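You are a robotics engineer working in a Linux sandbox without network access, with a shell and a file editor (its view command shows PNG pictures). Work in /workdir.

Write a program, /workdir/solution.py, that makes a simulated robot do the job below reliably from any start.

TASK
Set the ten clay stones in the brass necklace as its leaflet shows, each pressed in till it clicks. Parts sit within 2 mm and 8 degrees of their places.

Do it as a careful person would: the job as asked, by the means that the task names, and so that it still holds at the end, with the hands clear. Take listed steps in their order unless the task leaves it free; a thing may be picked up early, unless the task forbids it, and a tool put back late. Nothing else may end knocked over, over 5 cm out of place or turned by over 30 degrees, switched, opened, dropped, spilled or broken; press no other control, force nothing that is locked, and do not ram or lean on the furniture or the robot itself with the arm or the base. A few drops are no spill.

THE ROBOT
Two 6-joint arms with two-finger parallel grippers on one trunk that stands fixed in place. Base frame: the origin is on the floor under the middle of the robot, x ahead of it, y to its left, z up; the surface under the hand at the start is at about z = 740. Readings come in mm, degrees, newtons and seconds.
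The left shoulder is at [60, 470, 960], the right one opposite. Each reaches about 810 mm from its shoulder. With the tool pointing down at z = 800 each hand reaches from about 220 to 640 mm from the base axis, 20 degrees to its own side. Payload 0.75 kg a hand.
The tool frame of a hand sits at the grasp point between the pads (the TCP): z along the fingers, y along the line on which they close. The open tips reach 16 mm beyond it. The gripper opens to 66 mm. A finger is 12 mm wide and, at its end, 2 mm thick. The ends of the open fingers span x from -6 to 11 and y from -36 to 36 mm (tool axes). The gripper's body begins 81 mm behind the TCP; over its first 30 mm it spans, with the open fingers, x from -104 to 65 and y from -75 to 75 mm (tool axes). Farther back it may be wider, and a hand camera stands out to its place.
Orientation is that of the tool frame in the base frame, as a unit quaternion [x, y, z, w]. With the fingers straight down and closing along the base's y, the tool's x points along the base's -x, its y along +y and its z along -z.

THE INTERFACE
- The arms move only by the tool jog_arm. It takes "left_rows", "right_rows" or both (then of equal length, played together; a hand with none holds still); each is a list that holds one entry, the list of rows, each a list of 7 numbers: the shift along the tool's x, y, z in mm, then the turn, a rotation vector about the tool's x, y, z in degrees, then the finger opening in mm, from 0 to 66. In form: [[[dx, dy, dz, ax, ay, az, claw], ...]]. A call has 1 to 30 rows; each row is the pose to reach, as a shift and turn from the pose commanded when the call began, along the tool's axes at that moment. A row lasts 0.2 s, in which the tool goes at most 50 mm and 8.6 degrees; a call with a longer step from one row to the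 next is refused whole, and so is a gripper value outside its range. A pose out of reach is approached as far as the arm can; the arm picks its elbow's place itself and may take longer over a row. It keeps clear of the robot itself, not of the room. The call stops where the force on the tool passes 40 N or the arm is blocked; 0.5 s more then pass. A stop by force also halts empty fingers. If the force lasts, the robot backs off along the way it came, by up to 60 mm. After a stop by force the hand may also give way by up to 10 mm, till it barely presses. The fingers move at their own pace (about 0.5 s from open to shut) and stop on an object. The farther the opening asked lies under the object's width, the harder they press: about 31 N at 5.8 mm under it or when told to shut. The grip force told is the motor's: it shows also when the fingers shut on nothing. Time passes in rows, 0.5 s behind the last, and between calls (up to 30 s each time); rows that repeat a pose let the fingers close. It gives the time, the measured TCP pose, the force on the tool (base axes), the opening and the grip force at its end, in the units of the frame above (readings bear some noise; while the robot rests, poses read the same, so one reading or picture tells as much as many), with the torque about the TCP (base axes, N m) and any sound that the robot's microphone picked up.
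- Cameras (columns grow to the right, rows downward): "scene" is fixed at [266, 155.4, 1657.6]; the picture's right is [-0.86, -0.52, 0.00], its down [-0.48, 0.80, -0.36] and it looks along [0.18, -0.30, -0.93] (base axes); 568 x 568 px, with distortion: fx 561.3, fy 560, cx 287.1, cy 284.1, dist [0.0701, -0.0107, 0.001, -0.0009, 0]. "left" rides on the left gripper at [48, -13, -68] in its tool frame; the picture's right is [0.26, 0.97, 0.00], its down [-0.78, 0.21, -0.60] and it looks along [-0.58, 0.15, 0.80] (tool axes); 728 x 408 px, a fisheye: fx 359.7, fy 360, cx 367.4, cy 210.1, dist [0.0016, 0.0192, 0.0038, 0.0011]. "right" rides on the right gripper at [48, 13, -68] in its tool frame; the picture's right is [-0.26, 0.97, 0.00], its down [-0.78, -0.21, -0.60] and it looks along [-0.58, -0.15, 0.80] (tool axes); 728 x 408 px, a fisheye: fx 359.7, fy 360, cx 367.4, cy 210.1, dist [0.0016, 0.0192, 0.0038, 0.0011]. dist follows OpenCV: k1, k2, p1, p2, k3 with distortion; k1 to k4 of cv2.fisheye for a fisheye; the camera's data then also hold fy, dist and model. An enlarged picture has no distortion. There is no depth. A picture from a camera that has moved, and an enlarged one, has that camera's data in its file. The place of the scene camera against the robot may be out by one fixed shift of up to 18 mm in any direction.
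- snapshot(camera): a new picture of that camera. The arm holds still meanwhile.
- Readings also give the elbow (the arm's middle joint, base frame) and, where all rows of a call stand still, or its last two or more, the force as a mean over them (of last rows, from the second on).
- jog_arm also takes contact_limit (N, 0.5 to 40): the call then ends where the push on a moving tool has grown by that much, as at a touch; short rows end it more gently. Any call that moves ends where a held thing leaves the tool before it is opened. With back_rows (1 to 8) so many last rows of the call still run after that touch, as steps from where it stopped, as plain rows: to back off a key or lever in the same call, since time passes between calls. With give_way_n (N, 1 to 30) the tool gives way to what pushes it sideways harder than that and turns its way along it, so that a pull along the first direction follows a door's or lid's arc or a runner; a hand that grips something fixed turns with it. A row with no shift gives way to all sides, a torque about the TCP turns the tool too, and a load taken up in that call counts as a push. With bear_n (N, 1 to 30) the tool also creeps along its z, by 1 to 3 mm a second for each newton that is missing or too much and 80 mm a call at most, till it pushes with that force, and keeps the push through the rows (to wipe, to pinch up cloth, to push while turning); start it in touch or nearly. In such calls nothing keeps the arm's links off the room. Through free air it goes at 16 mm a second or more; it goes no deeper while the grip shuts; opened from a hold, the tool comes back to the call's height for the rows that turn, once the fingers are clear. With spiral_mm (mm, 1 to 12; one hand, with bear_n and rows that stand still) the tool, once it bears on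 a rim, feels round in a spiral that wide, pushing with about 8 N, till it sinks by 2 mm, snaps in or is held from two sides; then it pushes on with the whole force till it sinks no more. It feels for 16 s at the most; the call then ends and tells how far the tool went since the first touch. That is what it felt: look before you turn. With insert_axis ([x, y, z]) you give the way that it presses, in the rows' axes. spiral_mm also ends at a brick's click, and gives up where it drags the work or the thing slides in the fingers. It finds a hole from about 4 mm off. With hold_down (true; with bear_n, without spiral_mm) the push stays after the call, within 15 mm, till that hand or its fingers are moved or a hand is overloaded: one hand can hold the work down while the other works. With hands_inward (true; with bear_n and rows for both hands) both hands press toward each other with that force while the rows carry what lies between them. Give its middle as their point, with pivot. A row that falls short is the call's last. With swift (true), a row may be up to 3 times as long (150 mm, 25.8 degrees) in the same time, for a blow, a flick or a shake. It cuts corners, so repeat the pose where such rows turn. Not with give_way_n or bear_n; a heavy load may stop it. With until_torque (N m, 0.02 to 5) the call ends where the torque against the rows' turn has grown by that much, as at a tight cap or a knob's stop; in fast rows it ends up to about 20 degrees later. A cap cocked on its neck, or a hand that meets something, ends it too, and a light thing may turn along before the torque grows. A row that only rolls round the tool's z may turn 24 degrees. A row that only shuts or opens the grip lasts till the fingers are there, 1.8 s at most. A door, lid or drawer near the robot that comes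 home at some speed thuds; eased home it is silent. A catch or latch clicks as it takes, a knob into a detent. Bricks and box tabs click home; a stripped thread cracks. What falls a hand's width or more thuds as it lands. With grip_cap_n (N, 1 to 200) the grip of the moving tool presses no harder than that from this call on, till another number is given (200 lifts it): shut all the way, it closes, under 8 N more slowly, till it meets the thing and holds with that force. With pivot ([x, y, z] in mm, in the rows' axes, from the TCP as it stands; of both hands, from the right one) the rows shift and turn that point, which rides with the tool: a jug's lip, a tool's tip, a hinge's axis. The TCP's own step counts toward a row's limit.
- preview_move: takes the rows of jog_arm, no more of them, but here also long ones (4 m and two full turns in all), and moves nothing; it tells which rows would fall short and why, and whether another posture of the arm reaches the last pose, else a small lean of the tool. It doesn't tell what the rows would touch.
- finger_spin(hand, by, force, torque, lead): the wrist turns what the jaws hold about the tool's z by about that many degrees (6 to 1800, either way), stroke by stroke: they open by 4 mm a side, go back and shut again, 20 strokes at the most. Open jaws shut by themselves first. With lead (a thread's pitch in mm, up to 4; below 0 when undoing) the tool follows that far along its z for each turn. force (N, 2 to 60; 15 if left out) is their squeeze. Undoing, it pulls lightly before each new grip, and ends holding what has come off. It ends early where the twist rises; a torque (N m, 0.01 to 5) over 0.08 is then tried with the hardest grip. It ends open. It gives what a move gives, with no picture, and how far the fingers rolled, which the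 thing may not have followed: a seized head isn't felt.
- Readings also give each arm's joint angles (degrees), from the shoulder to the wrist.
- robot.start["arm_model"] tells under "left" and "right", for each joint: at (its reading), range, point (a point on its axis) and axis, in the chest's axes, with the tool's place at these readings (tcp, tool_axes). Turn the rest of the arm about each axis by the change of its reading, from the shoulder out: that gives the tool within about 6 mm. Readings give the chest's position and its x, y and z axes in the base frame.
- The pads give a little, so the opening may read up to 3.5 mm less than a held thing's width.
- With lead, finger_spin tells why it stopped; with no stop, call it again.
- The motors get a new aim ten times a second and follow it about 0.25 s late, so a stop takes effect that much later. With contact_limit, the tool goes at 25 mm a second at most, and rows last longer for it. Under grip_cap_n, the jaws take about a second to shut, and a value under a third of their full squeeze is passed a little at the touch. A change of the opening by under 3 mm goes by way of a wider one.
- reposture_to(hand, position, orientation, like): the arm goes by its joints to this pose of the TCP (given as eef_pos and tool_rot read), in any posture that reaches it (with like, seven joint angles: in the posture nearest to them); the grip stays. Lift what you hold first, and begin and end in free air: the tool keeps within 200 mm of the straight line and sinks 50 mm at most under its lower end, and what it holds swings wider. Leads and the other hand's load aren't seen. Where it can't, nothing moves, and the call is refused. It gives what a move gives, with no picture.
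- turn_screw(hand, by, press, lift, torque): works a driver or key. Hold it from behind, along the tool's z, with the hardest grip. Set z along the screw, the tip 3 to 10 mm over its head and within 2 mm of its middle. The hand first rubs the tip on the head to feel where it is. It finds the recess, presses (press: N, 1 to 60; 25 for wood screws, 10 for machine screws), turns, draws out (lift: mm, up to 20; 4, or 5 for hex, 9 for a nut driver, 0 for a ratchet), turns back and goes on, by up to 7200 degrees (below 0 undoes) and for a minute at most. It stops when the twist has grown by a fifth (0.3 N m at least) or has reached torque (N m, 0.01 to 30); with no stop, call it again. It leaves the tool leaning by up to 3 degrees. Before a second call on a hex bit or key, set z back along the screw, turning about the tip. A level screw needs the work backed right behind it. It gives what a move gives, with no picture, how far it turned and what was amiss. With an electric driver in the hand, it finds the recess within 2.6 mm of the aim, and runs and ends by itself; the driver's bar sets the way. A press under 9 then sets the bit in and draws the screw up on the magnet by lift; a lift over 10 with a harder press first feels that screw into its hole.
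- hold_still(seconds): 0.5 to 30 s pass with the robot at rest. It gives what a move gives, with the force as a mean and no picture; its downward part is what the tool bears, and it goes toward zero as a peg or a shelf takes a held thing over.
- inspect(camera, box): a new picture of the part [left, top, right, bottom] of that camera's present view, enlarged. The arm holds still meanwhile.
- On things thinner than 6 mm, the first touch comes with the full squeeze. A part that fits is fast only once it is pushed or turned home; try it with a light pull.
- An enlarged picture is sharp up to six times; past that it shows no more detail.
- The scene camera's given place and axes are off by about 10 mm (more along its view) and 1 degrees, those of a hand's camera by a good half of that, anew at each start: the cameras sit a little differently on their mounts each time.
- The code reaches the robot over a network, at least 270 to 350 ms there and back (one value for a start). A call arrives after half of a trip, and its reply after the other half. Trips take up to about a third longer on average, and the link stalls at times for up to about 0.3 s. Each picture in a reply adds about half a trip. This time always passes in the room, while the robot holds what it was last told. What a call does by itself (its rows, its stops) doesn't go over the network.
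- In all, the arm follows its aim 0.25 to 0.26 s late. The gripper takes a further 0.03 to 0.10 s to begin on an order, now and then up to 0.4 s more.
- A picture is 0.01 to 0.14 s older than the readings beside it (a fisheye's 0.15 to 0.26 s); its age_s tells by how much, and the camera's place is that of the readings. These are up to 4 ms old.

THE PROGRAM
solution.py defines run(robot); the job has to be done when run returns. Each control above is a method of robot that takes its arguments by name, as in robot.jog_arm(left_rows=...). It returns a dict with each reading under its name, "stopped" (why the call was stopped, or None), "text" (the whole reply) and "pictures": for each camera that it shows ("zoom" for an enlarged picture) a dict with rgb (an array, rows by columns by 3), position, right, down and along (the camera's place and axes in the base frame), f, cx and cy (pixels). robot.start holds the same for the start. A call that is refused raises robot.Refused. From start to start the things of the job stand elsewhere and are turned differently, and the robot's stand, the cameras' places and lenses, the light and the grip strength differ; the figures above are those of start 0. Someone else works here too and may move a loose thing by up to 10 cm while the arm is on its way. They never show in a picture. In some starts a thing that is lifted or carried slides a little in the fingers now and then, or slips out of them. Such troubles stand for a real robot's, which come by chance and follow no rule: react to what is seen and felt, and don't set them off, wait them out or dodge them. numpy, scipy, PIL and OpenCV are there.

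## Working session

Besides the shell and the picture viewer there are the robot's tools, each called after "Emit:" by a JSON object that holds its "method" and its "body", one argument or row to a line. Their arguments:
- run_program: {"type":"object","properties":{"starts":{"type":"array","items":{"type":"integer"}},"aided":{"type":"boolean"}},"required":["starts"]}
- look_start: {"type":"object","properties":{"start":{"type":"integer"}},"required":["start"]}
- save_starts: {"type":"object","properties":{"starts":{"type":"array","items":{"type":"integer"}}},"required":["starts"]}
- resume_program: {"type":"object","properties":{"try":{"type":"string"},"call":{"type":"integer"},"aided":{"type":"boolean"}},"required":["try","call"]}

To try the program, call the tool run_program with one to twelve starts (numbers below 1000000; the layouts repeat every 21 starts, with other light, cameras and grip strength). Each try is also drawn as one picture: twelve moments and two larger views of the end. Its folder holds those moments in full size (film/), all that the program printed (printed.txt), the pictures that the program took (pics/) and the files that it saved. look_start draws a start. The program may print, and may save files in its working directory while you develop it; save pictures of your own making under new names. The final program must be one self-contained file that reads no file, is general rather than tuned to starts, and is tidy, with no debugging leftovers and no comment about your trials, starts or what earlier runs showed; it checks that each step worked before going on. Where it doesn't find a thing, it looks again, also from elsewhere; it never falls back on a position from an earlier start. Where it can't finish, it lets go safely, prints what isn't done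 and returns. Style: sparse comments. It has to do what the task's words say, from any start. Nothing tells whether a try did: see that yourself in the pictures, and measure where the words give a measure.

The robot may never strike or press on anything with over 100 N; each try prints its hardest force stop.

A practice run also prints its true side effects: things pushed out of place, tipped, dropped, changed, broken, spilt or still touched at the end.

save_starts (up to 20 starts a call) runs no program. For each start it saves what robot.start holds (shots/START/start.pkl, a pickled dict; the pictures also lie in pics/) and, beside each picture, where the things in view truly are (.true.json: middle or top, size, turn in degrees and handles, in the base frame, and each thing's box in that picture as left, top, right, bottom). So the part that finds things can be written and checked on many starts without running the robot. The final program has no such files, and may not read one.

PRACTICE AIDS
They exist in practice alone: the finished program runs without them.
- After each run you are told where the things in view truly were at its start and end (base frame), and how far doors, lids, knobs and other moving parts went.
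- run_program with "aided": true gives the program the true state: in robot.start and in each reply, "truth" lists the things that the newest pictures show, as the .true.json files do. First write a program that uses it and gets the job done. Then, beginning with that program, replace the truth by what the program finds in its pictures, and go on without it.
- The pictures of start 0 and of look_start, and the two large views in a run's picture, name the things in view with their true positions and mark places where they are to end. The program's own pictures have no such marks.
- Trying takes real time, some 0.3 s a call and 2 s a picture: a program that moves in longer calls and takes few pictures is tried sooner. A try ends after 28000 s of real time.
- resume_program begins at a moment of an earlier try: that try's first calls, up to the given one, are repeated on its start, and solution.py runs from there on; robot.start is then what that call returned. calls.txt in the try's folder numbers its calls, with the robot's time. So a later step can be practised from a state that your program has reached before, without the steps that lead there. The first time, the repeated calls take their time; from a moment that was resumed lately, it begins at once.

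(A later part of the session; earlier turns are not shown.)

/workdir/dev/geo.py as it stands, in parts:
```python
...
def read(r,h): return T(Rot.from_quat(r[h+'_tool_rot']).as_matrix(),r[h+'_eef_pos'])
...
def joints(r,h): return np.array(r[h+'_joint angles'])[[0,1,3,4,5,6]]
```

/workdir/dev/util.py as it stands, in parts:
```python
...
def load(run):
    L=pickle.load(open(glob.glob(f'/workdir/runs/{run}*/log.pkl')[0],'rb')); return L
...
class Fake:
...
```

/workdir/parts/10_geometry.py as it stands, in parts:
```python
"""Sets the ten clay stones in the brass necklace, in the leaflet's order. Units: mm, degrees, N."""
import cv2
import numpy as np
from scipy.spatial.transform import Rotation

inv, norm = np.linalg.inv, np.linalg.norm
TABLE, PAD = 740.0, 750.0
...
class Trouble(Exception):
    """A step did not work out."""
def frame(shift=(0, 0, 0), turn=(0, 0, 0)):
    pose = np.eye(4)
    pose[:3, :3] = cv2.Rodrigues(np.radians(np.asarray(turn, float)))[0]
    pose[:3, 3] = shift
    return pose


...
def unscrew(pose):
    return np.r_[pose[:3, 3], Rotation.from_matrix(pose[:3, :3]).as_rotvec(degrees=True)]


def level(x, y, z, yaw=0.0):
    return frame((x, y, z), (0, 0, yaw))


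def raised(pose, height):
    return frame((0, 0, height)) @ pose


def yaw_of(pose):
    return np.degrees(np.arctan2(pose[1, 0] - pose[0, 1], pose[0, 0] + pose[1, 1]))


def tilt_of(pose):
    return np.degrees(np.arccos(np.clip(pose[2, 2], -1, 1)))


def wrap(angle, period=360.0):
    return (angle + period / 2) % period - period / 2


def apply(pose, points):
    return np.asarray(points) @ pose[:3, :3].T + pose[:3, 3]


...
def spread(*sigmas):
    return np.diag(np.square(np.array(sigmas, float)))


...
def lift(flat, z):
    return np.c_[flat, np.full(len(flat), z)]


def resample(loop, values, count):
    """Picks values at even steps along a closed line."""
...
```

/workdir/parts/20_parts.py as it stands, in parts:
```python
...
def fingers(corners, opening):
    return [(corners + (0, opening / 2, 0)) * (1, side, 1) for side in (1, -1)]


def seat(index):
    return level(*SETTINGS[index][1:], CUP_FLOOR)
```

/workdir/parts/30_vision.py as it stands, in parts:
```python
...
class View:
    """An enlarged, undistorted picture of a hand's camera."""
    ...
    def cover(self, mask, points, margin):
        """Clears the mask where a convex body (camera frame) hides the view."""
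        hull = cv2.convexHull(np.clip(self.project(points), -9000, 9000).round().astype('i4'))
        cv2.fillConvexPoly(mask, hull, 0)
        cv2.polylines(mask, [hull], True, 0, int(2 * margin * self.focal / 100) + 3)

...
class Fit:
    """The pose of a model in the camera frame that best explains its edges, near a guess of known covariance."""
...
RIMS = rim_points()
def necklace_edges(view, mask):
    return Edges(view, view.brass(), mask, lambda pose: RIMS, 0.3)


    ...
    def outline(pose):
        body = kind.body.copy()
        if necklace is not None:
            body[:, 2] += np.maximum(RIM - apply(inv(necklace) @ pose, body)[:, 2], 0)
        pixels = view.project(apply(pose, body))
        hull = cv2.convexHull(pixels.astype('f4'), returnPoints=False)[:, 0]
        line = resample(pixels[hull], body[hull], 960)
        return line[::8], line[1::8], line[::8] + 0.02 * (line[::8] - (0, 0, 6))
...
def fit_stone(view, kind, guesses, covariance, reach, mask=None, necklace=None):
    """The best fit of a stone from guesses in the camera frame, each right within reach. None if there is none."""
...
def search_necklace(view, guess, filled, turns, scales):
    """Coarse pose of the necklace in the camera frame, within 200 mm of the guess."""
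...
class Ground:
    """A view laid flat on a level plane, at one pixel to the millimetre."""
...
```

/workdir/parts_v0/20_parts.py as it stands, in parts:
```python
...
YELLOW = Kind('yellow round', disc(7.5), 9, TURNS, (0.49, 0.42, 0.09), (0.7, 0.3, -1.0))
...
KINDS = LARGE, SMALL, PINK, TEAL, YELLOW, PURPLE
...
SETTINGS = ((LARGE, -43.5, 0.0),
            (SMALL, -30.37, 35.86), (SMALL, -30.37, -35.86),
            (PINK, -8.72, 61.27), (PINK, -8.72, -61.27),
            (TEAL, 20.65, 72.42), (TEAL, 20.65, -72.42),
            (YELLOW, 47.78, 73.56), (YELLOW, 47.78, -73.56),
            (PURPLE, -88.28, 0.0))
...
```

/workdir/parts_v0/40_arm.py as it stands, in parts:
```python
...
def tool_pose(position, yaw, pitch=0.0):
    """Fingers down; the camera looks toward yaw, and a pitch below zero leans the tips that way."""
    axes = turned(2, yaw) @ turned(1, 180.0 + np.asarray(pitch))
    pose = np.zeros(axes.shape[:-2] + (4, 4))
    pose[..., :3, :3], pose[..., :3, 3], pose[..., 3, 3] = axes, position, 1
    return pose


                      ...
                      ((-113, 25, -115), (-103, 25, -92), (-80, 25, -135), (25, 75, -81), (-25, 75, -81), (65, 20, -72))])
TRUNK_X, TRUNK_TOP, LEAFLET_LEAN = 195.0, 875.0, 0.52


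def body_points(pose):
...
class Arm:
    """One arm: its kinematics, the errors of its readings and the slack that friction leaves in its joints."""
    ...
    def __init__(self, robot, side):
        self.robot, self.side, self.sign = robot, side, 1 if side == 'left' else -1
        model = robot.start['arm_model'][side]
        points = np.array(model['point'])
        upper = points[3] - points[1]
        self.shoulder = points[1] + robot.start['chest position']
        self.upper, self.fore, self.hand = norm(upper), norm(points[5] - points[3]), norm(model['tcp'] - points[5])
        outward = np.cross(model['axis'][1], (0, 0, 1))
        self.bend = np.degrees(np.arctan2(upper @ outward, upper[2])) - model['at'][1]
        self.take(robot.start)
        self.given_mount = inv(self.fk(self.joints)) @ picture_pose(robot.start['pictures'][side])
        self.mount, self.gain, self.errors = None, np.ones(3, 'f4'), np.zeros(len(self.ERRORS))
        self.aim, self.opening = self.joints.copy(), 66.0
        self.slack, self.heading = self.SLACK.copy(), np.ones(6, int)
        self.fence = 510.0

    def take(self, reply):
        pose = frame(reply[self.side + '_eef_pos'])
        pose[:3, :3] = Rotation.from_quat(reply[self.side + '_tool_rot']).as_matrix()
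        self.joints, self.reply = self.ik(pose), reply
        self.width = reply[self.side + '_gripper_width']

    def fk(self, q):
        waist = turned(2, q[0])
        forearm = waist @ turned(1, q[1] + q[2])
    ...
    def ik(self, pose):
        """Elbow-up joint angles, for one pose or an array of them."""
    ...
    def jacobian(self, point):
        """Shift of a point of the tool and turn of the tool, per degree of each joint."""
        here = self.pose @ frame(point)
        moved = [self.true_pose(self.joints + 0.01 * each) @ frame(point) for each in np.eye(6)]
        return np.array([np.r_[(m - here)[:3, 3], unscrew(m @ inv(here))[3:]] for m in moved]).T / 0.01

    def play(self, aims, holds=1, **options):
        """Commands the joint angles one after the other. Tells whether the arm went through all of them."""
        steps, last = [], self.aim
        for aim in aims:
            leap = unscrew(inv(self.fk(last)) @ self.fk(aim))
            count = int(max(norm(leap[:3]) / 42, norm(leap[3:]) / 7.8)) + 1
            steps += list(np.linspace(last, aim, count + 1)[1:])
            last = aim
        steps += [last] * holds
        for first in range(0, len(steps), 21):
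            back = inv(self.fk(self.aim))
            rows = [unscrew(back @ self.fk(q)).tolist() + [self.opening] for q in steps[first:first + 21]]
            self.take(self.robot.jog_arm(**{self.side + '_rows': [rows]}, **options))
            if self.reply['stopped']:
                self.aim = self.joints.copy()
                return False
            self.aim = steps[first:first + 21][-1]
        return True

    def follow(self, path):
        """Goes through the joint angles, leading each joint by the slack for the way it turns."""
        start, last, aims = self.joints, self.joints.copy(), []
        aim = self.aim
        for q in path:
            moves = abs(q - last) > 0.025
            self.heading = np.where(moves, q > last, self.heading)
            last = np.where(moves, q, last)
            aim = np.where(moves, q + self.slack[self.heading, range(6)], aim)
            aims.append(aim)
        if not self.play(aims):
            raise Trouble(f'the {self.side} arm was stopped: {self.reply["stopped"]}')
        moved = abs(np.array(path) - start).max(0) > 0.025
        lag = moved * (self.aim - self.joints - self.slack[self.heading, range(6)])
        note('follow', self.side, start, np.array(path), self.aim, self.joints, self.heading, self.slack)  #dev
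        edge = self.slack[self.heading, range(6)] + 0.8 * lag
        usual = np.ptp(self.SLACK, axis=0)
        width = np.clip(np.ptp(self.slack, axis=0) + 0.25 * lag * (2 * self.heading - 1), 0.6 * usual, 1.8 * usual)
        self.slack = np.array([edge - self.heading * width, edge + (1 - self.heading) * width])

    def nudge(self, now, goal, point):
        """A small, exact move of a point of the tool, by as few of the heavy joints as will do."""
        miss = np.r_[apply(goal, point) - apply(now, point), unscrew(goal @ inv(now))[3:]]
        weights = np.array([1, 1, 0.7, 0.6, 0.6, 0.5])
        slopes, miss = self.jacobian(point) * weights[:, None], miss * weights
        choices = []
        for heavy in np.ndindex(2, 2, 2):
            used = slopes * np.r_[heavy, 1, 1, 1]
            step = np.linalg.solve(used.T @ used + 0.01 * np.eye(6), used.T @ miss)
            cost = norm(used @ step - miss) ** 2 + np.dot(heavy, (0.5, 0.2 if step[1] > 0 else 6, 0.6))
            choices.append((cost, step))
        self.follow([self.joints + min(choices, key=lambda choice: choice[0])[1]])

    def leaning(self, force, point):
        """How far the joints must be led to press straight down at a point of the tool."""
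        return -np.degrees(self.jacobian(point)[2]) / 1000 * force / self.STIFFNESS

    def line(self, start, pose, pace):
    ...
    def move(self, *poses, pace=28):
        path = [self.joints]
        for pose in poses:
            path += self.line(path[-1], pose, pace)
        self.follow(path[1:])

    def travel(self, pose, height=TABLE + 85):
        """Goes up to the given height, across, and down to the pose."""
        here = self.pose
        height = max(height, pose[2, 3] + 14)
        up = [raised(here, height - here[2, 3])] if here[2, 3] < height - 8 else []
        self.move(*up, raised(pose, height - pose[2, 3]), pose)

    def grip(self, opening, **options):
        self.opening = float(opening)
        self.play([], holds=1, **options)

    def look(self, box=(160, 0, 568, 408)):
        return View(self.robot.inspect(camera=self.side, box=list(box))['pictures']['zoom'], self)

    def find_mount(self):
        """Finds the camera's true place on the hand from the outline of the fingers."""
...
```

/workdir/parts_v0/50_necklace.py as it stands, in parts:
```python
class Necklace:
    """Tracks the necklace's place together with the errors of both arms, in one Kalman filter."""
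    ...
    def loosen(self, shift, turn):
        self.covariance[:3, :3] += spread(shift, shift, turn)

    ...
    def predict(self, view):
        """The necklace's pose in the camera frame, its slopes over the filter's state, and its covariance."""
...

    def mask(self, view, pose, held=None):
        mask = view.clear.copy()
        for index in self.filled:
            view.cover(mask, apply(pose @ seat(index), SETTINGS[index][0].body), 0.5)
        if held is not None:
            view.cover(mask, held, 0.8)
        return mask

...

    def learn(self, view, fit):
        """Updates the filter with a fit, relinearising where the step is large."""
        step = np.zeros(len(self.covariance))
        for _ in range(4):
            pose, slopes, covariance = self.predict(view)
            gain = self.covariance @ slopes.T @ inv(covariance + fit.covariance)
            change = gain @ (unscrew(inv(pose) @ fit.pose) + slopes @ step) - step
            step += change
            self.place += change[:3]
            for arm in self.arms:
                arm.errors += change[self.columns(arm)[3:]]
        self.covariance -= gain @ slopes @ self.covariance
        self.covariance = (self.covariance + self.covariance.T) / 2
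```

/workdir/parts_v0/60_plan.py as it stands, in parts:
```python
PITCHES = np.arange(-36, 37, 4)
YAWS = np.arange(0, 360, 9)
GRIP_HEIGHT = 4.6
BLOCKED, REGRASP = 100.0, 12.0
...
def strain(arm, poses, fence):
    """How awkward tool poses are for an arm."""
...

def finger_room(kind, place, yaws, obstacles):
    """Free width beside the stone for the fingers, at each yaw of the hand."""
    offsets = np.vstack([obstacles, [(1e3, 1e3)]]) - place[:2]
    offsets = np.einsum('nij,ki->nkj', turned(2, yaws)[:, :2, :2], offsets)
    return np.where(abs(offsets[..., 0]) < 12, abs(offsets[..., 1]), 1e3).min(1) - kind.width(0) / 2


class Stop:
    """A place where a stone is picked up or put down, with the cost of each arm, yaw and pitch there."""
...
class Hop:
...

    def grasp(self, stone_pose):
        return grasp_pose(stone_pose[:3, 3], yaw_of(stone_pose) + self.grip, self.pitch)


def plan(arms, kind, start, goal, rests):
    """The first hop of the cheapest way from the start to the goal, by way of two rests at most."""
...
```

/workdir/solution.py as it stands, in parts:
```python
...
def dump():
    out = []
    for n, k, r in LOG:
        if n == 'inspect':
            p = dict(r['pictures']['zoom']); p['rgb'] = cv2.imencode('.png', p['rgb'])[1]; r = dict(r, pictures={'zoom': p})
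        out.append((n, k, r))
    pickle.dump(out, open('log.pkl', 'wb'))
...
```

```bash
cd /workdir && python3 - <<'E'
def sub(f,a,b):
    s=open(f).read(); assert a in s,(f,a); open(f,'w').write(s.replace(a,b))
f='parts/40_arm.py'
s=open(f).read()
a=s.index('    def follow'); b=s.index('    def nudge')
s=s[:a]+'''    def follow(self, path, free=True):
        """Goes through the joint angles, leading each joint by the slack for the way it turns."""
        self.learn_slack()
        start, last, aims = self.joints, self.joints.copy(), []
        aim = self.aim
        for q in path:
            moves = abs(q - last) > 0.025
            self.heading = np.where(moves, q > last, self.heading)
            last = np.where(moves, q, last)
            aim = np.where(moves, q + self.slack[self.heading, range(6)], aim)
            aims.append(aim)
        self.play(aims)
        self.moved = free * (abs(np.array(path) - start).max(0) > 0.025)
        note('follow', self.side, start, np.array(path), self.aim, self.joints, self.heading, self.slack, free)  #dev

    def learn_slack(self):
        """Corrects the slack by how far the joints that last moved freely came to rest from their aims."""
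        lag = self.moved * (self.aim - self.joints - self.slack[self.heading, range(6)])
        edge = self.slack[self.heading, range(6)] + 0.7 * lag
        usual = np.ptp(self.SLACK, axis=0)
        width = np.clip(np.ptp(self.slack, axis=0) + 0.25 * lag * (2 * self.heading - 1), 0.6 * usual, 1.8 * usual)
        self.slack = np.array([edge - self.heading * width, edge + (1 - self.heading) * width])
        self.moved = np.zeros(6)

'''+s[b:]
open(f,'w').write(s)
sub(f,'''"""Commands the joint angles one after the other. Tells whether the arm went through all of them."""''','''"""Commands the joint angles one after the other."""''')
sub(f,'''                self.aim = self.joints.copy()
                return False
            self.aim = steps[first:first + 21][-1]
        return True
''','''                self.aim, self.moved = self.joints.copy(), np.zeros(6)
                raise Trouble(f'the {self.side} arm was stopped: {self.reply["stopped"]}')
            self.aim = steps[first:first + 21][-1]
''')
sub(f,"self.slack, self.heading = self.SLACK.copy(), np.ones(6, int)","self.slack, self.heading, self.moved = self.SLACK.copy(), np.ones(6, int), np.zeros(6)")
sub(f,"        self.take(robot.start)\n","        self.sounds = []\n        self.take(robot.start)\n")
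sub(f,"        self.width = reply[self.side + '_gripper_width']\n","""        self.width = reply[self.side + '_gripper_width']
        self.sounds += re.findall('[a-z]+', reply.get('heard') or '')
        if reply.get('heard') or reply['stopped']: say('   !!', reply.get('heard'), reply['stopped'])  #dev
""")
sub('parts/10_geometry.py','import cv2\n','import re\n\nimport cv2\n')
sub(f,"def nudge(self, now, goal, point):","def nudge(self, goal, point, free=True):")
sub(f,"        miss = np.r_[apply(goal, point) - apply(now, point), unscrew(goal @ inv(now))[3:]]\n","        miss = np.r_[apply(goal, point) - apply(self.pose, point), unscrew(goal @ inv(self.pose))[3:]]\n")
sub(f,"key=lambda choice: choice[0])[1]])","key=lambda choice: choice[0])[1]], free)")
sub(f,'''    def leaning(self, force, point):
        """How far the joints must be led to press straight down at a point of the tool."""
        return -np.degrees(self.jacobian(point)[2]) / 1000 * force / self.STIFFNESS
''','''    def lean(self, force, point):
        """Leads the joints so that a point of the tool presses straight down by so much more."""
        self.learn_slack()
        self.play([self.aim - np.degrees(self.jacobian(point)[2]) / 1000 * force / self.STIFFNESS], holds=2)
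''')
sub(f,'''        return View(self.robot.inspect(camera=self.side, box=list(box))['pictures']['zoom'], self)
''','''        view = View(self.robot.inspect(camera=self.side, box=list(box))['pictures']['zoom'], self)
        self.joints = view.joints
        note('look', self.side, self.joints, self.errors, self.mount, self.gain, self.width, self.aim)  #dev
        return view
''')
sub(f,"def look(self, box=(160, 0, 568, 408)):","def look(self, box=WIDE):")
sub(f,"TRUNK_X, TRUNK_TOP, LEAFLET_LEAN = 195.0, 875.0, 0.52\n","TRUNK_X, TRUNK_TOP, LEAFLET_LEAN = 195.0, 875.0, 0.52\nWIDE, MIDDLE, NARROW = (160, 0, 568, 408), (200, 0, 528, 328), (225, 30, 505, 310)\n")
sub(f,"height=TABLE + 85","height=PAD + 55")

f='parts/50_necklace.py'
s=open(f).read()
a=s.index('    def mask'); b=s.index('    def learn')
s=s[:a]+'''    def mask(self, view, pose, nearer_than=np.inf):
        """The part of the view that the stones already set leave clear."""
        mask = view.clear.copy()
        for index in self.filled:
            if norm((pose @ seat(index))[:3, 3]) < nearer_than:
                view.cover(mask, apply(pose @ seat(index), SETTINGS[index][0].body), 0.5)
        return mask

    def measure(self, view, held=None, search=False):
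        """Fits the rims in the view; held are the points of a stone in the hand. None where they don't fit."""
        pose, _, covariance = self.predict(view)
        reaches = (12, 8, 5, 3, 2)
        covariance = covariance + spread(1.5, 1.5, 0.3, 0.1, 0.1, 0.7)
        if search:
            turns = range(-20, 21, 4) if search == 1 else range(-60, 61, 4)
            pose = search_necklace(view, pose, self.filled, turns, (0.88, 0.94, 1.0, 1.06, 1.12))
            reaches = (20, 14) + reaches
            covariance = covariance + spread(3, 3, 3, 0.1, 0.1, 3)
        mask = self.mask(view, pose)
        if held is not None:
            view.cover(mask, held, 0.8)
        fit = Fit([necklace_edges(view, mask)], pose, covariance, reaches)
        note('neckfit', fit.pose, fit.matched, fit.share, fit.change, dict(self.filled))  #dev
        return fit if fit.matched > 30 and fit.share > 0.55 else None

'''+s[b:]
open(f,'w').write(s)
f='parts/60_plan.py'
sub(f,'GRIP_HEIGHT = 4.6','GRIP_HEIGHT = 3.6')
sub(f,'''def finger_room''','''def vantage(arms, point, distance, turn=0.0):
    """An arm and a tool pose that see the point from the distance, turned against the line from the shoulder."""
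    yaws, pitches = np.meshgrid(YAWS, PITCHES)
    options = []
    for arm in arms:
        sight = arm.given_mount[:3, 3] + distance * np.array([-0.4, 0.11 * arm.sign, 0.91])
        poses = tool_pose((0, 0, 0), yaws, pitches)
        poses[..., :3, 3] = point - poses[..., :3, :3] @ sight
        bearing = np.degrees(np.arctan2(*(point - arm.shoulder)[1::-1]))
        costs = strain(arm, poses, arm.fence) + (pitches / 12) ** 2 + (wrap(yaws - bearing - turn) / 20) ** 2
        best = np.unravel_index(np.argmin(costs), costs.shape)
        options.append((costs[best], arm, poses[best]))
    return min(options, key=lambda option: option[0])[1:]


def finger_room''')
sub(f,'''    def grasp(self, stone_pose):''','''    def grasp(self, stone_pose):''')
E
cat > parts/70_bench.py <<'E'
PAD_HALF = np.array([122.5, 110.0])
PAD_EDGE = resample(*[PAD_HALF * np.array([(1, 1), (-1, 1), (-1, -1), (1, -1)])] * 2, 200)
SURVEY = ((-90, 225), (100, 225))
WIDER_SURVEY = ((-160, 70), (160, 70), (0, 40), (-170, 200), (170, 200), (0, 200), (-120, 330), (120, 330), (0, 330))


class Stone:
    def __init__(self, kind, pose):
        self.kind, self.pose = kind, pose

    @property
    def place(self):
        return apply(self.pose, self.kind.middle)

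    def seen_at(self, pose):
        turn = yaw_of(self.pose) - yaw_of(pose)
        self.pose = pose @ level(0, 0, 0, turn - wrap(turn, self.kind.period))


class Bench:
    """What is known about the things on the table, and the looking that keeps it up to date."""

    def __init__(self, robot):
        self.arms = [Arm(robot, side) for side in ('left', 'right')]
        self.necklace = Necklace(self.arms)
        self.pad, self.loose, self.busy = self.necklace.pose, [], None

    def park(self, arm):
        arm.travel(tool_pose((300, 430 * arm.sign, 900), -20 * arm.sign), PAD + 90)

    def use(self, arm):
        if self.busy not in (None, arm):
            self.park(self.busy)
        self.busy = arm
        return arm

    def prepare(self):
        """Calibrates both arms on their fingers and on the necklace, and looks for the stones."""
        self.busy = self.arms[1]
        for arm in self.arms:
            self.use(arm)
            for shift in (0, 50, -50):
                arm.travel(tool_pose((370 + shift, 290 * arm.sign - 65, 880), -10 * arm.sign + shift))
                if arm.find_mount():
                    break
            else:
                raise Trouble(f'the {arm.side} fingers were not found in their camera')
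            self.find_necklace(arm, ((305, 0), (210, -40), (210, 45)))
            if arm is self.arms[0]:
                self.pad = self.necklace.pose
            self.survey([(x, y * arm.sign) for x, y in SURVEY], lambda: len(self.loose) >= len(SETTINGS), [arm])

    def find_necklace(self, arm, stands, held=None):
        """Measures the necklace from as many of the stands (distance, turn) as given, with more stands to spare."""
        wanted = len(stands)
        for distance, turn in stands + ((340, 30), (340, -30), (260, 60), (260, -60), (380, 0)):
            arm.travel(vantage([arm], self.necklace.pose[:3, 3], distance, turn)[1])
            view = arm.look()
            fit = self.necklace.measure(view, held, search=True)
            say('necklace', arm.side, fit and (fit.matched, round(fit.share, 2)), self.necklace.place)  #dev
            if fit and fit.matched > 120:
                self.necklace.learn(view, fit)
                for each in self.arms:
                    each.fence = min(self.necklace.place[0], self.pad[0, 3] if self.loose else np.inf) + 132
                wanted -= 1
                if not wanted:
                    return
        raise Trouble('the necklace was not found')

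    def on_pad(self, place):
        return (abs(apply(inv(self.pad), place)[:2]) < PAD_HALF).all()

    def floor(self, place):
        return PAD if self.on_pad(place) else TABLE

    def in_setting(self, kind, pose):
        """Whether what looks like a stone is one already set, or the bare brass of a setting."""
        place = apply(inv(self.necklace.pose), pose[:3, 3])
        return any(norm(place[:2] - (x, y)) < each.radius and (kind is YELLOW or (each is kind and index in self.necklace.filled))
                   for index, (each, x, y) in enumerate(SETTINGS))

    def note_stones(self, view, centre, half):
        """Enters the stones that the view shows around a place in the list, and gives them."""
        ground, seen = Ground(view, centre, half, TABLE + 6), []
        for kind in KINDS:
            for pose in ground.stones(kind, self.floor):
                if self.in_setting(kind, pose):
                    continue
                known = [stone for stone in self.loose
                         if stone.kind is kind and norm((stone.pose - pose)[:2, 3]) < kind.radius + 6]
                if not known:
                    known = [Stone(kind, pose)]
                    self.loose += known
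                known[0].seen_at(pose)
                seen.append(known[0])
        say('stones', [(s.kind.name[:5], *unscrew(s.pose)[[0, 1, 2, 5]].round(1).tolist()) for s in seen])  #dev
        return seen

    def survey(self, places, done, arms=None, turn=0.0):
        """Looks at places, given against the pad, until done."""
        for place in places:
            if done():
                break
            point = apply(self.pad, (*place, TABLE - PAD))
            arm, pose = vantage(arms or self.arms, point, 280, turn)
            self.use(arm).opening = 62.0
            arm.travel(pose)
            self.note_stones(arm.look(), point, 230)

    def stones(self, kind, wanted, last_place=None):
        """The loose stones of a kind. Where too few are known, it looks for more, nearest to last_place first."""
        def known():
            return [stone for stone in self.loose if stone.kind is kind]
        places = np.array([(x, y * side) for side in (1, -1) for x, y in SURVEY + WIDER_SURVEY], float)
        if last_place is not None:
            lost = apply(inv(self.pad), last_place)[:2]
            places = np.vstack([lost, places[np.argsort(norm(places - lost, axis=1))]])
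        self.survey(places, lambda: len(known()) >= wanted)
        self.survey(places, known, turn=60.0)
        return known()

    def obstacles(self, stone, low):
        """Outline points of what the fingers could meet; low for a stone that lies on the table."""
        necklace = self.necklace.pose
        bodies = [(each.kind, each.pose) for each in self.loose if each is not stone]
        bodies += [(SETTINGS[index][0], necklace @ seat(index)) for index in self.necklace.filled]
        points = [apply(pose, lift(kind.outline[::10], 0)) for kind, pose in bodies]
        if low:
            points.append(apply(self.pad, lift(PAD_EDGE, 0)))
        return np.vstack(points + [np.zeros((0, 3))])[:, :2]
E
cat > parts/80_job.py <<'E'


RESTS = ((-88, 66), (-88, -66), (30, 0))
STONE_HEIGHT = 10.4


class Setter:
    """Carries one stone after the other to its setting and presses it in."""

    def __init__(self, bench):
        self.bench, self.necklace = bench, bench.necklace
        self.arm, self.stone, self.held = None, None, None
        self.last_place = {}

    def route(self, stone, index):
        """The stop at which the stone lies, and its first hop toward the setting."""
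        bench, kind, necklace = self.bench, stone.kind, self.necklace.pose
        others = bench.obstacles(stone, False)
        brass = np.vstack([others, apply(necklace, RIMS[0])[:, :2]])
        start = Stop(bench.arms, kind, stone.pose, bench.obstacles(stone, stone.pose[2, 3] < PAD - 4))
        rests = [Stop(bench.arms, kind, necklace @ level(x, y, 0), brass) for x, y in RESTS]
        rests = [rest for rest in rests if norm(brass - rest.pose[:2, 3], axis=1).min() > kind.radius + 2]
        return start, plan(bench.arms, kind, start, Stop(bench.arms, kind, necklace @ seat(index), others, index), rests)

    def choose(self, indices):
        """The stone and the setting to do next, among the settings of one step."""
        kind = SETTINGS[indices[0]][0]
        stones = self.bench.stones(kind, len(indices), self.last_place.pop(kind, None))
        if not stones:
            raise Trouble(f'no {kind.name} stone was found')
        costs = np.array([[self.route(stone, index)[1].cost for index in indices] for stone in stones])
        pairs = list(zip(*linear_sum_assignment(costs)))
        row, column = min(pairs, key=lambda pair: (self.route(stones[pair[0]], indices[pair[1]])[1].arm is not self.bench.busy,
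                                                   costs[pair]))
        return stones[row], indices[column]

    def lose(self, stone, reason):
        self.bench.loose.remove(stone)
        self.last_place[stone.kind] = stone.place
        raise Trouble(f'the {stone.kind.name} stone {reason}')

    def approach(self, stone, index):
        """Brings a hand above the stone and looks at it closely. Gives the hop and the room for the fingers."""
        for _ in range(4):
            before = stone.pose
            start, hop = self.route(stone, index)
            say('hop', stone.kind.name, index, hop.arm.side, 'cost %.1f' % hop.cost, hop.grip, hop.pitch, hop.turn, hop.stop.setting)  #dev
            if hop.cost >= BLOCKED:
                raise Trouble(f'the {stone.kind.name} stone is out of reach')
            arm = self.arm = self.bench.use(hop.arm)
            arm.opening = 50.0
            arm.travel(raised(hop.grasp(stone.pose), 38))
            known = len(self.bench.loose)
            if stone not in self.bench.note_stones(arm.look(), stone.place, 110):
                self.lose(stone, 'is not where it was')
            if norm((stone.pose - before)[:2, 3]) < 8 and abs(wrap(yaw_of(stone.pose) - yaw_of(before))) < 12 \
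                    and known == len(self.bench.loose):
                break
        return hop, start.room[hop.grip // 9]

    def pick(self, stone, hop, room):
        arm, kind = hop.arm, stone.kind
        width = kind.width(hop.grip)
        arm.opening = width + 2 * float(np.clip((room - 4) / 1.6, 2.5, 9))
        arm.move(raised(hop.grasp(stone.pose), 1.5))
        for tries in range(5):
            view = arm.look(NARROW)
            fit = fit_stone(view, kind, [inv(view.camera) @ stone.pose], spread(3, 3, 1, 0.3, 0.3, 4), 3)
            if not fit:
                self.lose(stone, 'is not between the fingers')
            goal = hop.grasp(view.camera @ fit.pose)
            miss = unscrew(inv(goal) @ arm.pose)
            height = arm.pose[2, 3] - goal[2, 3]
            say('pick', fit.matched, round(fit.share, 2), fit.change, 'miss', miss, 'h %.1f' % height)  #dev
            if -1.3 < height < 0.8 + 0.2 * tries and abs(miss[0]) < 1.6 and abs(miss[1]) < 2.5 and abs(miss[5]) < 4:
                break
            arm.nudge(goal, (4, 0, 16))
        else:
            raise Trouble(f'the fingers did not get round the {kind.name} stone')
        arm.grip(0)
        say('width', arm.width, width)  #dev
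        if not width - 4.5 < arm.width < width + 2:
            raise Trouble(f'the grip on the {kind.name} stone failed')
        in_hand = arm.mount @ fit.pose
        across = apply(in_hand, lift(kind.outline, 5))[:, 1]
        self.held = inv(arm.mount) @ frame((0, -(across.min() + across.max()) / 2, 0)) @ in_hand
        self.stone = stone

    def carry(self, spot):
        """Holds the stone above a spot, given against the necklace."""
        arm = self.arm
        goal = self.necklace.pose @ raised(spot, 24) @ inv(arm.mount @ self.held)
        arm.travel(goal, goal[2, 3])

    def see_held(self, view, free):
        """Follows the stone in the fingers."""
        kind = self.stone.kind
        if self.arm.width < kind.width(0) - 5:
            raise Trouble(f'the {kind.name} stone has left the fingers')
        fit = fit_stone(view, kind, [self.held], spread(0.8, 0.8, 0.6, 1, 1, 2), 1.5)
        if not fit:
            guesses = [self.held @ frame(shift) for shift in ((0, 0, 0), (0, 0, -2), (2, 0, 0), (-2, 0, 0), (0, 2, 0), (0, -2, 0))]
            fit = fit_stone(view, kind, guesses, spread(2, 2, 2, 5, 5, 5), 3)
        say('held', fit and (fit.matched, round(fit.share, 2), fit.change))  #dev
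        if not fit:
            raise Trouble(f'the {kind.name} stone was not seen in the fingers')
        if free or norm(fit.change[:3]) > 0.7:
            self.held = fit.pose

    def sight(self, spot, first=False, free=True):
        """The held stone's pose against a spot of the necklace."""
        view = self.arm.look(MIDDLE)
        if free:
            self.see_held(view, first)
        body = apply(self.held, self.stone.kind.body)
        fit = self.necklace.measure(view, body)
        if not fit and free:
            self.necklace.loosen(60, 15)
            self.bench.find_necklace(self.arm, ((280, 0),), body)
            self.carry(spot)
            view = self.arm.look(MIDDLE)
            fit = self.necklace.measure(view, body)
        if not fit:
            raise Trouble('the setting was not seen')
        if free:
            self.necklace.learn(view, fit)
        offset = inv(fit.pose @ spot) @ self.held
        say('rel', unscrew(offset), 'neck', fit.matched, round(fit.share, 2), fit.change)  #dev
        return offset

    def steer(self, offset, height, free=True):
        arm = self.arm
        in_hand = arm.mount @ self.held
        arm.nudge(arm.pose @ in_hand @ inv(offset) @ frame((0, 0, height)) @ inv(in_hand), in_hand[:3, 3], free)

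    def insert(self, spot):
        """Lowers the held stone into the cup."""
        self.carry(spot)
        offset = self.sight(spot, first=True)
        for _ in range(3):
            for tries in range(7):
                turn = unscrew(offset)[3:]
                if offset[2, 3] < 10.5 and norm(offset[:2, 3]) < 0.45 + 0.1 * tries and norm(turn) < 2 + 0.3 * tries:
                    break
                self.steer(offset, np.clip(offset[2, 3], 6.5, 8.5))
                offset = self.sight(spot, free=offset[2, 3] > 5.5)
            for _ in range(2):
                self.steer(offset, 2.3, free=False)
                offset = self.sight(spot, free=False)
                if offset[2, 3] < 3.7:
                    return
            self.arm.lean(4, (self.arm.mount @ self.held)[:3, 3])
            offset = self.sight(spot, free=False)
            self.necklace.loosen(1, 0.7)
            if offset[2, 3] < 3.9:
                return
            self.steer(offset, 10)
            offset = self.sight(spot, first=True)
        raise Trouble(f'the {self.stone.kind.name} stone did not enter its setting')

    def release(self, hop):
        arm, stone = self.arm, self.stone
        room = hop.stop.room[(hop.turn + hop.grip) // 9 % len(YAWS)]
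        stone.pose = arm.pose @ arm.mount @ self.held
        arm.grip(stone.kind.width(hop.grip) + 2 * float(np.clip((room - 4) / 1.6, 2.5, 7)))
        self.held = None
        arm.move(raised(arm.pose, 16))

    def set_down(self, hop):
        """Puts the held stone on the pad."""
        spot = inv(self.necklace.pose) @ hop.stop.pose @ level(0, 0, 0, hop.turn)
        self.carry(spot)
        for _ in range(4):
            view = self.arm.look(NARROW)
            self.see_held(view, True)
            offset = inv(self.necklace.pose @ spot) @ view.camera @ self.held
            say('down', unscrew(offset))  #dev
            if offset[2, 3] < 1.2:
                break
            self.steer(offset, 0, free=False)
        self.release(hop)
        self.stone.pose = self.necklace.pose @ spot

    def see_seated(self, view, index, turn):
        """The pose of a stone against its seat, and the seat's pose in the camera frame."""
        kind = SETTINGS[index][0]
        self.necklace.filled[index] = turn
        necklace = self.necklace.measure(view)
        if not necklace:
            return None, None
        self.necklace.learn(view, necklace)
        spot = necklace.pose @ seat(index) @ level(0, 0, 0, turn)
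        mask = self.necklace.mask(view, necklace.pose, norm(spot[:3, 3]) - 1)
        fit = fit_stone(view, kind, [spot, spot @ frame((0, 0, 2.5))], spread(0.5, 0.5, 1.5, 2, 2, 2), 1.5, mask, necklace.pose)
        say('seated', fit and (fit.matched, round(fit.share, 2), unscrew(inv(spot) @ fit.pose)), 'neck', necklace.matched, round(necklace.share, 2), necklace.change)  #dev
        return fit and inv(spot) @ fit.pose, spot

    def press(self, index, turn):
        """Presses on the stone with the closed fingertips until it clicks."""
        arm, kind = self.arm, SETTINGS[index][0]
        self.necklace.loosen(1, 0.7)
        arm.grip(0)
        view = arm.look(MIDDLE)
        offset, spot = self.see_seated(view, index, turn)
        if spot is None:
            raise Trouble('the setting was not seen')
        top = apply(view.camera @ spot, kind.middle + (0, 0, STONE_HEIGHT))
        tip = np.array([3.65 - 4.9 * np.clip(arm.pose[2, 0] / 0.05, -1, 1), 0, 16])
        arm.nudge(frame(top - apply(arm.pose, tip)) @ arm.pose, tip, free=False)
        for force in (8, 6, 6, 6):
            arm.lean(force, tip)
            say('press', force, arm.reply[arm.side + '_wrist_force'], apply(arm.pose, tip) - top)  #dev
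            if arm.sounds[-1:] == ['snap']:
                break
        arm.opening = 40.0 if False else arm.opening
        arm.move(raised(arm.pose, 22))
        self.necklace.loosen(1, 0.7)
        self.see_seated(arm.look(MIDDLE), index, turn)
        say('SOUNDS', index, arm.sounds)  #dev

    def set_stone(self, stone, index):
        for _ in range(4):
            hop, room = self.approach(stone, index)
            self.pick(stone, hop, room)
            if hop.stop.setting is not None:
                break
            self.set_down(hop)
        else:
            raise Trouble(f'the {stone.kind.name} stone could not be turned for its setting')
        self.arm.sounds.clear()
        self.insert(level(*SETTINGS[index][1:], 0, hop.turn))
        self.release(hop)
        self.bench.loose.remove(stone)
        self.press(index, hop.turn)

    def recover(self):
        """Lets go of what is held and lifts the hand."""
        arm = self.bench.busy
        arm.grip(max(arm.width + 8, 20))
        self.held = None
        arm.move(raised(arm.pose, 40))

    def do_step(self, kind):
        for _ in range(6):
            indices = [index for index, (each, _, _) in enumerate(SETTINGS) if each is kind and index not in self.necklace.filled]
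            if not indices:
                return
            try:
                self.set_stone(*self.choose(indices))
            except Trouble as trouble:
                print(f'Trying again: {trouble}.')
                self.recover()


def run(robot):
    bench = Bench(robot)
    try:
        bench.prepare()
        setter = Setter(bench)
        for kind in KINDS:
            setter.do_step(kind)
        bench.park(bench.busy)
    except Trouble as trouble:
        print(f'Stopped: {trouble}.')
    missing = [kind.name for index, (kind, _, _) in enumerate(SETTINGS) if index not in bench.necklace.filled]
    print('Not set: ' + ', '.join(missing) if missing else 'All ten stones are set.')
E
sed -i 's/^from scipy.spatial.transform import Rotation/from scipy.optimize import linear_sum_assignment\nfrom scipy.spatial.transform import Rotation/' parts/10_geometry.py
sed -i "/40.0 if False/d" parts/80_job.py
cat > dev/harness.py <<'E'


# ---- development harness
import pickle, time, traceback
np.set_printoptions(suppress=True, linewidth=250, precision=2)
LOG = []
class Rec:
    n = 0; t = 0.
    def __init__(s, robot):
        s.r = robot; s.start = robot.start; s.Refused = robot.Refused; LOG.append(('start', {}, robot.start))
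    def __getattr__(s, n):
        def f(**k):
            Rec.n += 1
            r = getattr(s.r, n)(**k); Rec.t = r.get('time_s', Rec.t); q = r
            if n == 'inspect':
                p = dict(r['pictures']['zoom']); p['rgb'] = cv2.imencode('.jpg', p['rgb'], [cv2.IMWRITE_JPEG_QUALITY, 97])[1]; q = dict(r, pictures={'zoom': p})
            LOG.append((n, k, q)); return r
        return f
def note(*a): LOG.append(('note', a[0], pickle.loads(pickle.dumps(a[1:]))))
SAID = []
def say(*a):
    SAID.append(' '.join(str(x) for x in (Rec.n, '%.0fs' % Rec.t) + a))
def print(*a):
    import builtins
    say('PRINT', *a); builtins.print(Rec.n, '%.0fs' % Rec.t, *a)
job = run
def run(robot):
    try: job(Rec(robot))
    finally:
        pickle.dump(LOG, open('log.pkl', 'wb')); open('said.txt', 'w').write('\n'.join(SAID) + '\n')
E
./build.sh dev/harness.py && cd dev && python3 - <<'E'
from util import *
L=load('010')
np.set_printoptions(precision=6)
print([r['pictures']['zoom']['right'] for n,k,r in L if n=='inspect'][:2], L[0][2]['pictures']['left']['right'])
b=Bench(Fake(L))
np.set_printoptions(precision=1)
for nx,ny in ((394,-40),(544,-90),(544,-40),(394,-90)):
  for a in b.arms:
    a.fence=nx+132
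    for pt,d,t in [((nx,ny,750),*x) for x in((305,0),(210,-40),(210,45))]+[((nx+x,ny+y*a.sign,740),280,0) for x,y in SURVEY]:
        _,p=vantage([a],np.array(pt,float),d,t); print(nx,ny,a.side,pt,p[:3,3],round(yaw_of(p@frame(turn=(0,180,0)))),round(180-tilt_of(p)),round(float(strain(a,p,a.fence)),1),a.ik(p))
E
```

```text
[array([ 0.0854,  0.9963, -0.0018]), array([ 0.0858,  0.9963, -0.0015])] [-0.2544  0.967   0.0155]
394 -40 left (394, -40, 750) [325.1  19.8 954.5] -54 4 0.0 [-59.7  32.1  63.3   0.4  80.6  -5.7]
394 -40 left (394, -40, 750) [383.8   4.9 870.9] -90 4 0.1 [-54.3  46.9  52.9  -2.4  76.9  36.1]
394 -40 left (394, -40, 750) [340.2 -33.2 867.5] -18 8 0.1 [-62.8  47.3  53.1   5.9  74.  -46.2]
394 -40 left (304, 185, 740) [251.7 226.6 927.5] -54 0 0.0 [-51.8  -3.3 120.2  -0.   63.1   2.2]
394 -40 left (494, 185, 740) [431.4 208.4 927.5] -36 0 0.0 [-35.2  22.   85.2  -0.   72.8   0.8]
394 -40 right (394, -40, 750) [333.5 -87.7 959.4] 54 0 0.0 [54.4 23.6 76.4 -0.  80.   0.4]
394 -40 right (394, -40, 750) [356.7 -35.3 872.9] 9 0 0.1 [55.7 39.6 65.9 -0.  74.5 46.7]
394 -40 right (394, -40, 750) [389.3 -77.3 872.9] 99 0 0.1 [ 50.   36.7  71.2   0.   72.1 -49. ]
394 -40 right (304, -265, 740) [ 241.4 -288.   926.6] 36 0 0.0 [ 45.1 -12.9 130.5  -0.   62.3   9.1]
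394 -40 right (494, -265, 740) [ 428.6 -277.9  926.6] 27 0 0.0 [27.5 15.1 95.9 -0.  69.   0.5]
544 -90 left (544, -90, 750) [451.2   2.6 931.6] -54 16 0.9 [-49.7  45.1  46.   -1.2  73.    4.5]
544 -90 left (544, -90, 750) [506.4  -7.3 842.2] -72 28 0.4 [-42.9  54.1  49.1 -16.6  53.   36.3]
544 -90 left (544, -90, 750) [465.  -45.2 842.2] -36 28 0.1 [-54.4  52.9  51.6  11.3  49.3 -23.8]
544 -90 left (454, 135, 740) [391.4 158.4 927.5] -36 0 0.0 [-43.2  22.1  85.    0.   72.9  -7.2]
544 -90 left (644, 135, 740) [545.  165.4 910. ] -27 12 0.0 [-32.5  39.1  60.4   1.2  68.5  -5.9]
544 -90 right (544, -90, 750) [ 460.  -125.1  953.7] 36 4 0.0 [40.9 33.5 61.1 -0.3 81.4  4.9]
544 -90 right (544, -90, 750) [491.1 -79.5 866.7] 0 8 0.3 [44.1 48.9 50.3 -5.7 75.1 45.3]
544 -90 right (544, -90, 750) [ 525.4 -140.6  866.7] 81 8 0.1 [ 33.2  46.   55.6   6.2  73.  -49.3]
544 -90 right (454, -315, 740) [ 387.4 -317.5  926.6] 18 0 0.0 [ 25.    5.7 109.2  -0.   65.1   7. ]
544 -90 right (644, -315, 740) [ 577.4 -317.5  926.6] 18 0 0.0 [16.4 40.5 53.8  0.  85.6 -1.6]
544 -40 left (544, -40, 750) [458.8  42.1 940.2] -54 12 0.2 [-46.5  41.7  50.1  -1.6  76.4   7.7]
544 -40 left (544, -40, 750) [510.7  29.6 853.9] -72 20 0.7 [-41.2  52.8  47.2 -11.3  63.1  34.5]
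544 -40 left (544, -40, 750) [461.4 -23.9 848.3] -18 24 0.5 [-55.3  53.3  48.4  16.6  59.9 -43.4]
544 -40 left (454, 185, 740) [391.4 208.4 927.5] -36 0 0.0 [-38.3  16.2  94.1   0.   69.7  -2.3]
544 -40 left (644, 185, 740) [555.8 209.9 916.7] -27 8 0.0 [-27.7  39.   58.9   0.1  74.1  -0.7]
544 -40 right (544, -40, 750) [456.7 -97.7 947. ] 45 8 0.0 [43.1 34.2 61.6  0.3 76.3 -2. ]
544 -40 right (544, -40, 750) [482.8 -48.9 862.7] 18 12 0.1 [46.8 48.8 51.6 -6.2 69.1 30.5]
544 -40 right (544, -40, 750) [524.1 -98.5 862.7] 81 12 0.4 [ 35.8  50.1  49.2   8.9  72.4 -47.2]
544 -40 right (454, -265, 740) [ 388.6 -277.9  926.6] 27 0 0.0 [ 30.3   9.  104.7  -0.   66.3   3.3]
544 -40 right (644, -265, 740) [ 565.1 -271.5  921.7] 18 4 0.0 [21.5 37.9 59.5 -0.3 78.5  3.6]
394 -90 left (394, -90, 750) [328.9  -7.7 947.8] -63 8 0.0 [-60.5  35.2  59.7  -0.4  77.2   2.6]
394 -90 left (394, -90, 750) [383.8 -28.7 863.5] -90 12 0.1 [-54.7  48.8  51.5  -7.3  70.   37.2]
394 -90 left (394, -90, 750) [327.8 -67.7 858.9] -27 16 0.1 [-66.9  48.5  53.7  11.2  65.9 -43.4]
394 -90 left (304, 135, 740) [251.7 176.6 927.5] -54 0 0.0 [-56.8   3.8 111.5   0.   64.7  -2.8]
394 -90 left (494, 135, 740) [431.4 158.4 927.5] -36 0 0.0 [-40.   27.9  75.6   0.   76.5  -4. ]
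394 -90 right (394, -90, 750) [ 326.8 -127.6  959.4] 45 0 0.0 [52.1 16.6 87.2 -0.  76.2  7.1]
394 -90 right (394, -90, 750) [356.7 -85.3 872.9] 9 0 0.1 [52.4 31.5 80.4 -0.  68.1 43.4]
394 -90 right (394, -90, 750) [ 383.5 -126.2  872.9] 90 0 0.1 [ 46.7  29.   84.7   0.   66.3 -43.3]
394 -90 right (304, -315, 740) [ 241.4 -338.   926.6] 36 0 0.0 [ 36.  -19.3 136.3  -0.   63.    0. ]
394 -90 right (494, -315, 740) [ 427.4 -317.5  926.6] 18 0 0.0 [ 22.5  12.  100.5  -0.   67.5   4.5]
```

Emit:
{"method": "run_program", "body": {
  "starts": [4]
}}

```text
start 4: the program ran to its end; ended at 825 s after 503 calls; force stops 0; side effects: none; picture: runs/011_start4/film.png
truly, at the start (base frame, mm): large daisy stone middle [483.0, -299.0, 745.0], turned -4.0 degrees; small daisy stone middle [536.0, 183.0, 745.0], turned 90.0 degrees; small daisy stone middle [457.0, -213.0, 745.0], turned -56.0 degrees; square pink stone middle [377.0, 122.0, 745.0], turned 161.0 degrees; square pink stone middle [373.0, -249.0, 745.0], turned 128.0 degrees; oval teal stone middle [428.0, 123.0, 745.0], turned 104.0 degrees; oval teal stone middle [341.0, -194.0, 745.0], turned 179.0 degrees; round yellow stone middle [488.0, 227.0, 745.0], turned -136.0 degrees; round yellow stone middle [535.0, -202.0, 745.0], turned -65.0 degrees; purple teardrop stone middle [614.0, 170.0, 745.0], turned -54.0 degrees; brass necklace middle [494.0, -40.0, 753.0], turned -90.0 degrees; setting pad middle [495.0, -40.0, 745.0], turned -90.0 degrees; brass piston middle [435.0, 305.0, 748.0], turned -90.0 degrees; die disc middle [525.0, 300.0, 757.0], turned -90.0 degrees; die rest middle [525.0, 300.0, 747.0], turned -90.0 degrees; extruder nozzle middle [465.0, 360.0, 749.0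], turned -90.0 degrees
truly, at the end (base frame, mm): large daisy stone middle [446.0, -39.0, 757.0], turned -1.0 degrees; small daisy stone middle [460.0, -4.0, 757.0], turned -19.0 degrees; small daisy stone middle [458.0, -75.0, 757.0], turned -20.0 degrees; square pink stone middle [482.0, 20.0, 757.0], turned -91.0 degrees; square pink stone middle [479.0, -101.0, 757.0], turned 179.0 degrees; oval teal stone middle [512.0, 31.0, 757.0], turned -92.0 degrees; oval teal stone middle [507.0, -113.0, 757.0], turned -92.0 degrees; round yellow stone middle [539.0, 31.0, 757.0], turned -66.0 degrees; round yellow stone middle [534.0, -115.0, 759.0], turned -72.0 degrees; purple teardrop stone middle [405.0, -38.0, 759.0], turned -91.0 degrees; extruder nozzle middle [465.0, 360.0, 749.0], turned -90.0 degrees; brass piston middle [435.0, 305.0, 748.0], turned -90.0 degrees; extruder stand middle [525.0, 485.0, 765.0], turned -90.0 degrees; die disc middle [525.0, 300.0, 757.0], turned -90.0 degrees; die rest middle [525.0, 300.0, 747.0], turned -90.0 degrees; extruder barrel middle [595.0, 355.0, 783.0], turned -90.0 degrees
34 72s Trying again: the large daisy stone is not where it was.
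267 391s Trying again: the setting was not seen.
290 424s Trying again: the setting was not seen.
310 454s Trying again: the fingers did not get round the purple teardrop stone.
381 590s Trying again: the setting was not seen.
385 598s Trying again: the purple teardrop stone is not where it was.
489 798s Trying again: the setting was not seen.
493 804s Trying again: the purple teardrop stone is not where it was.
499 814s Trying again: the purple teardrop stone is not where it was.
503 824s Not set: purple teardrop
```

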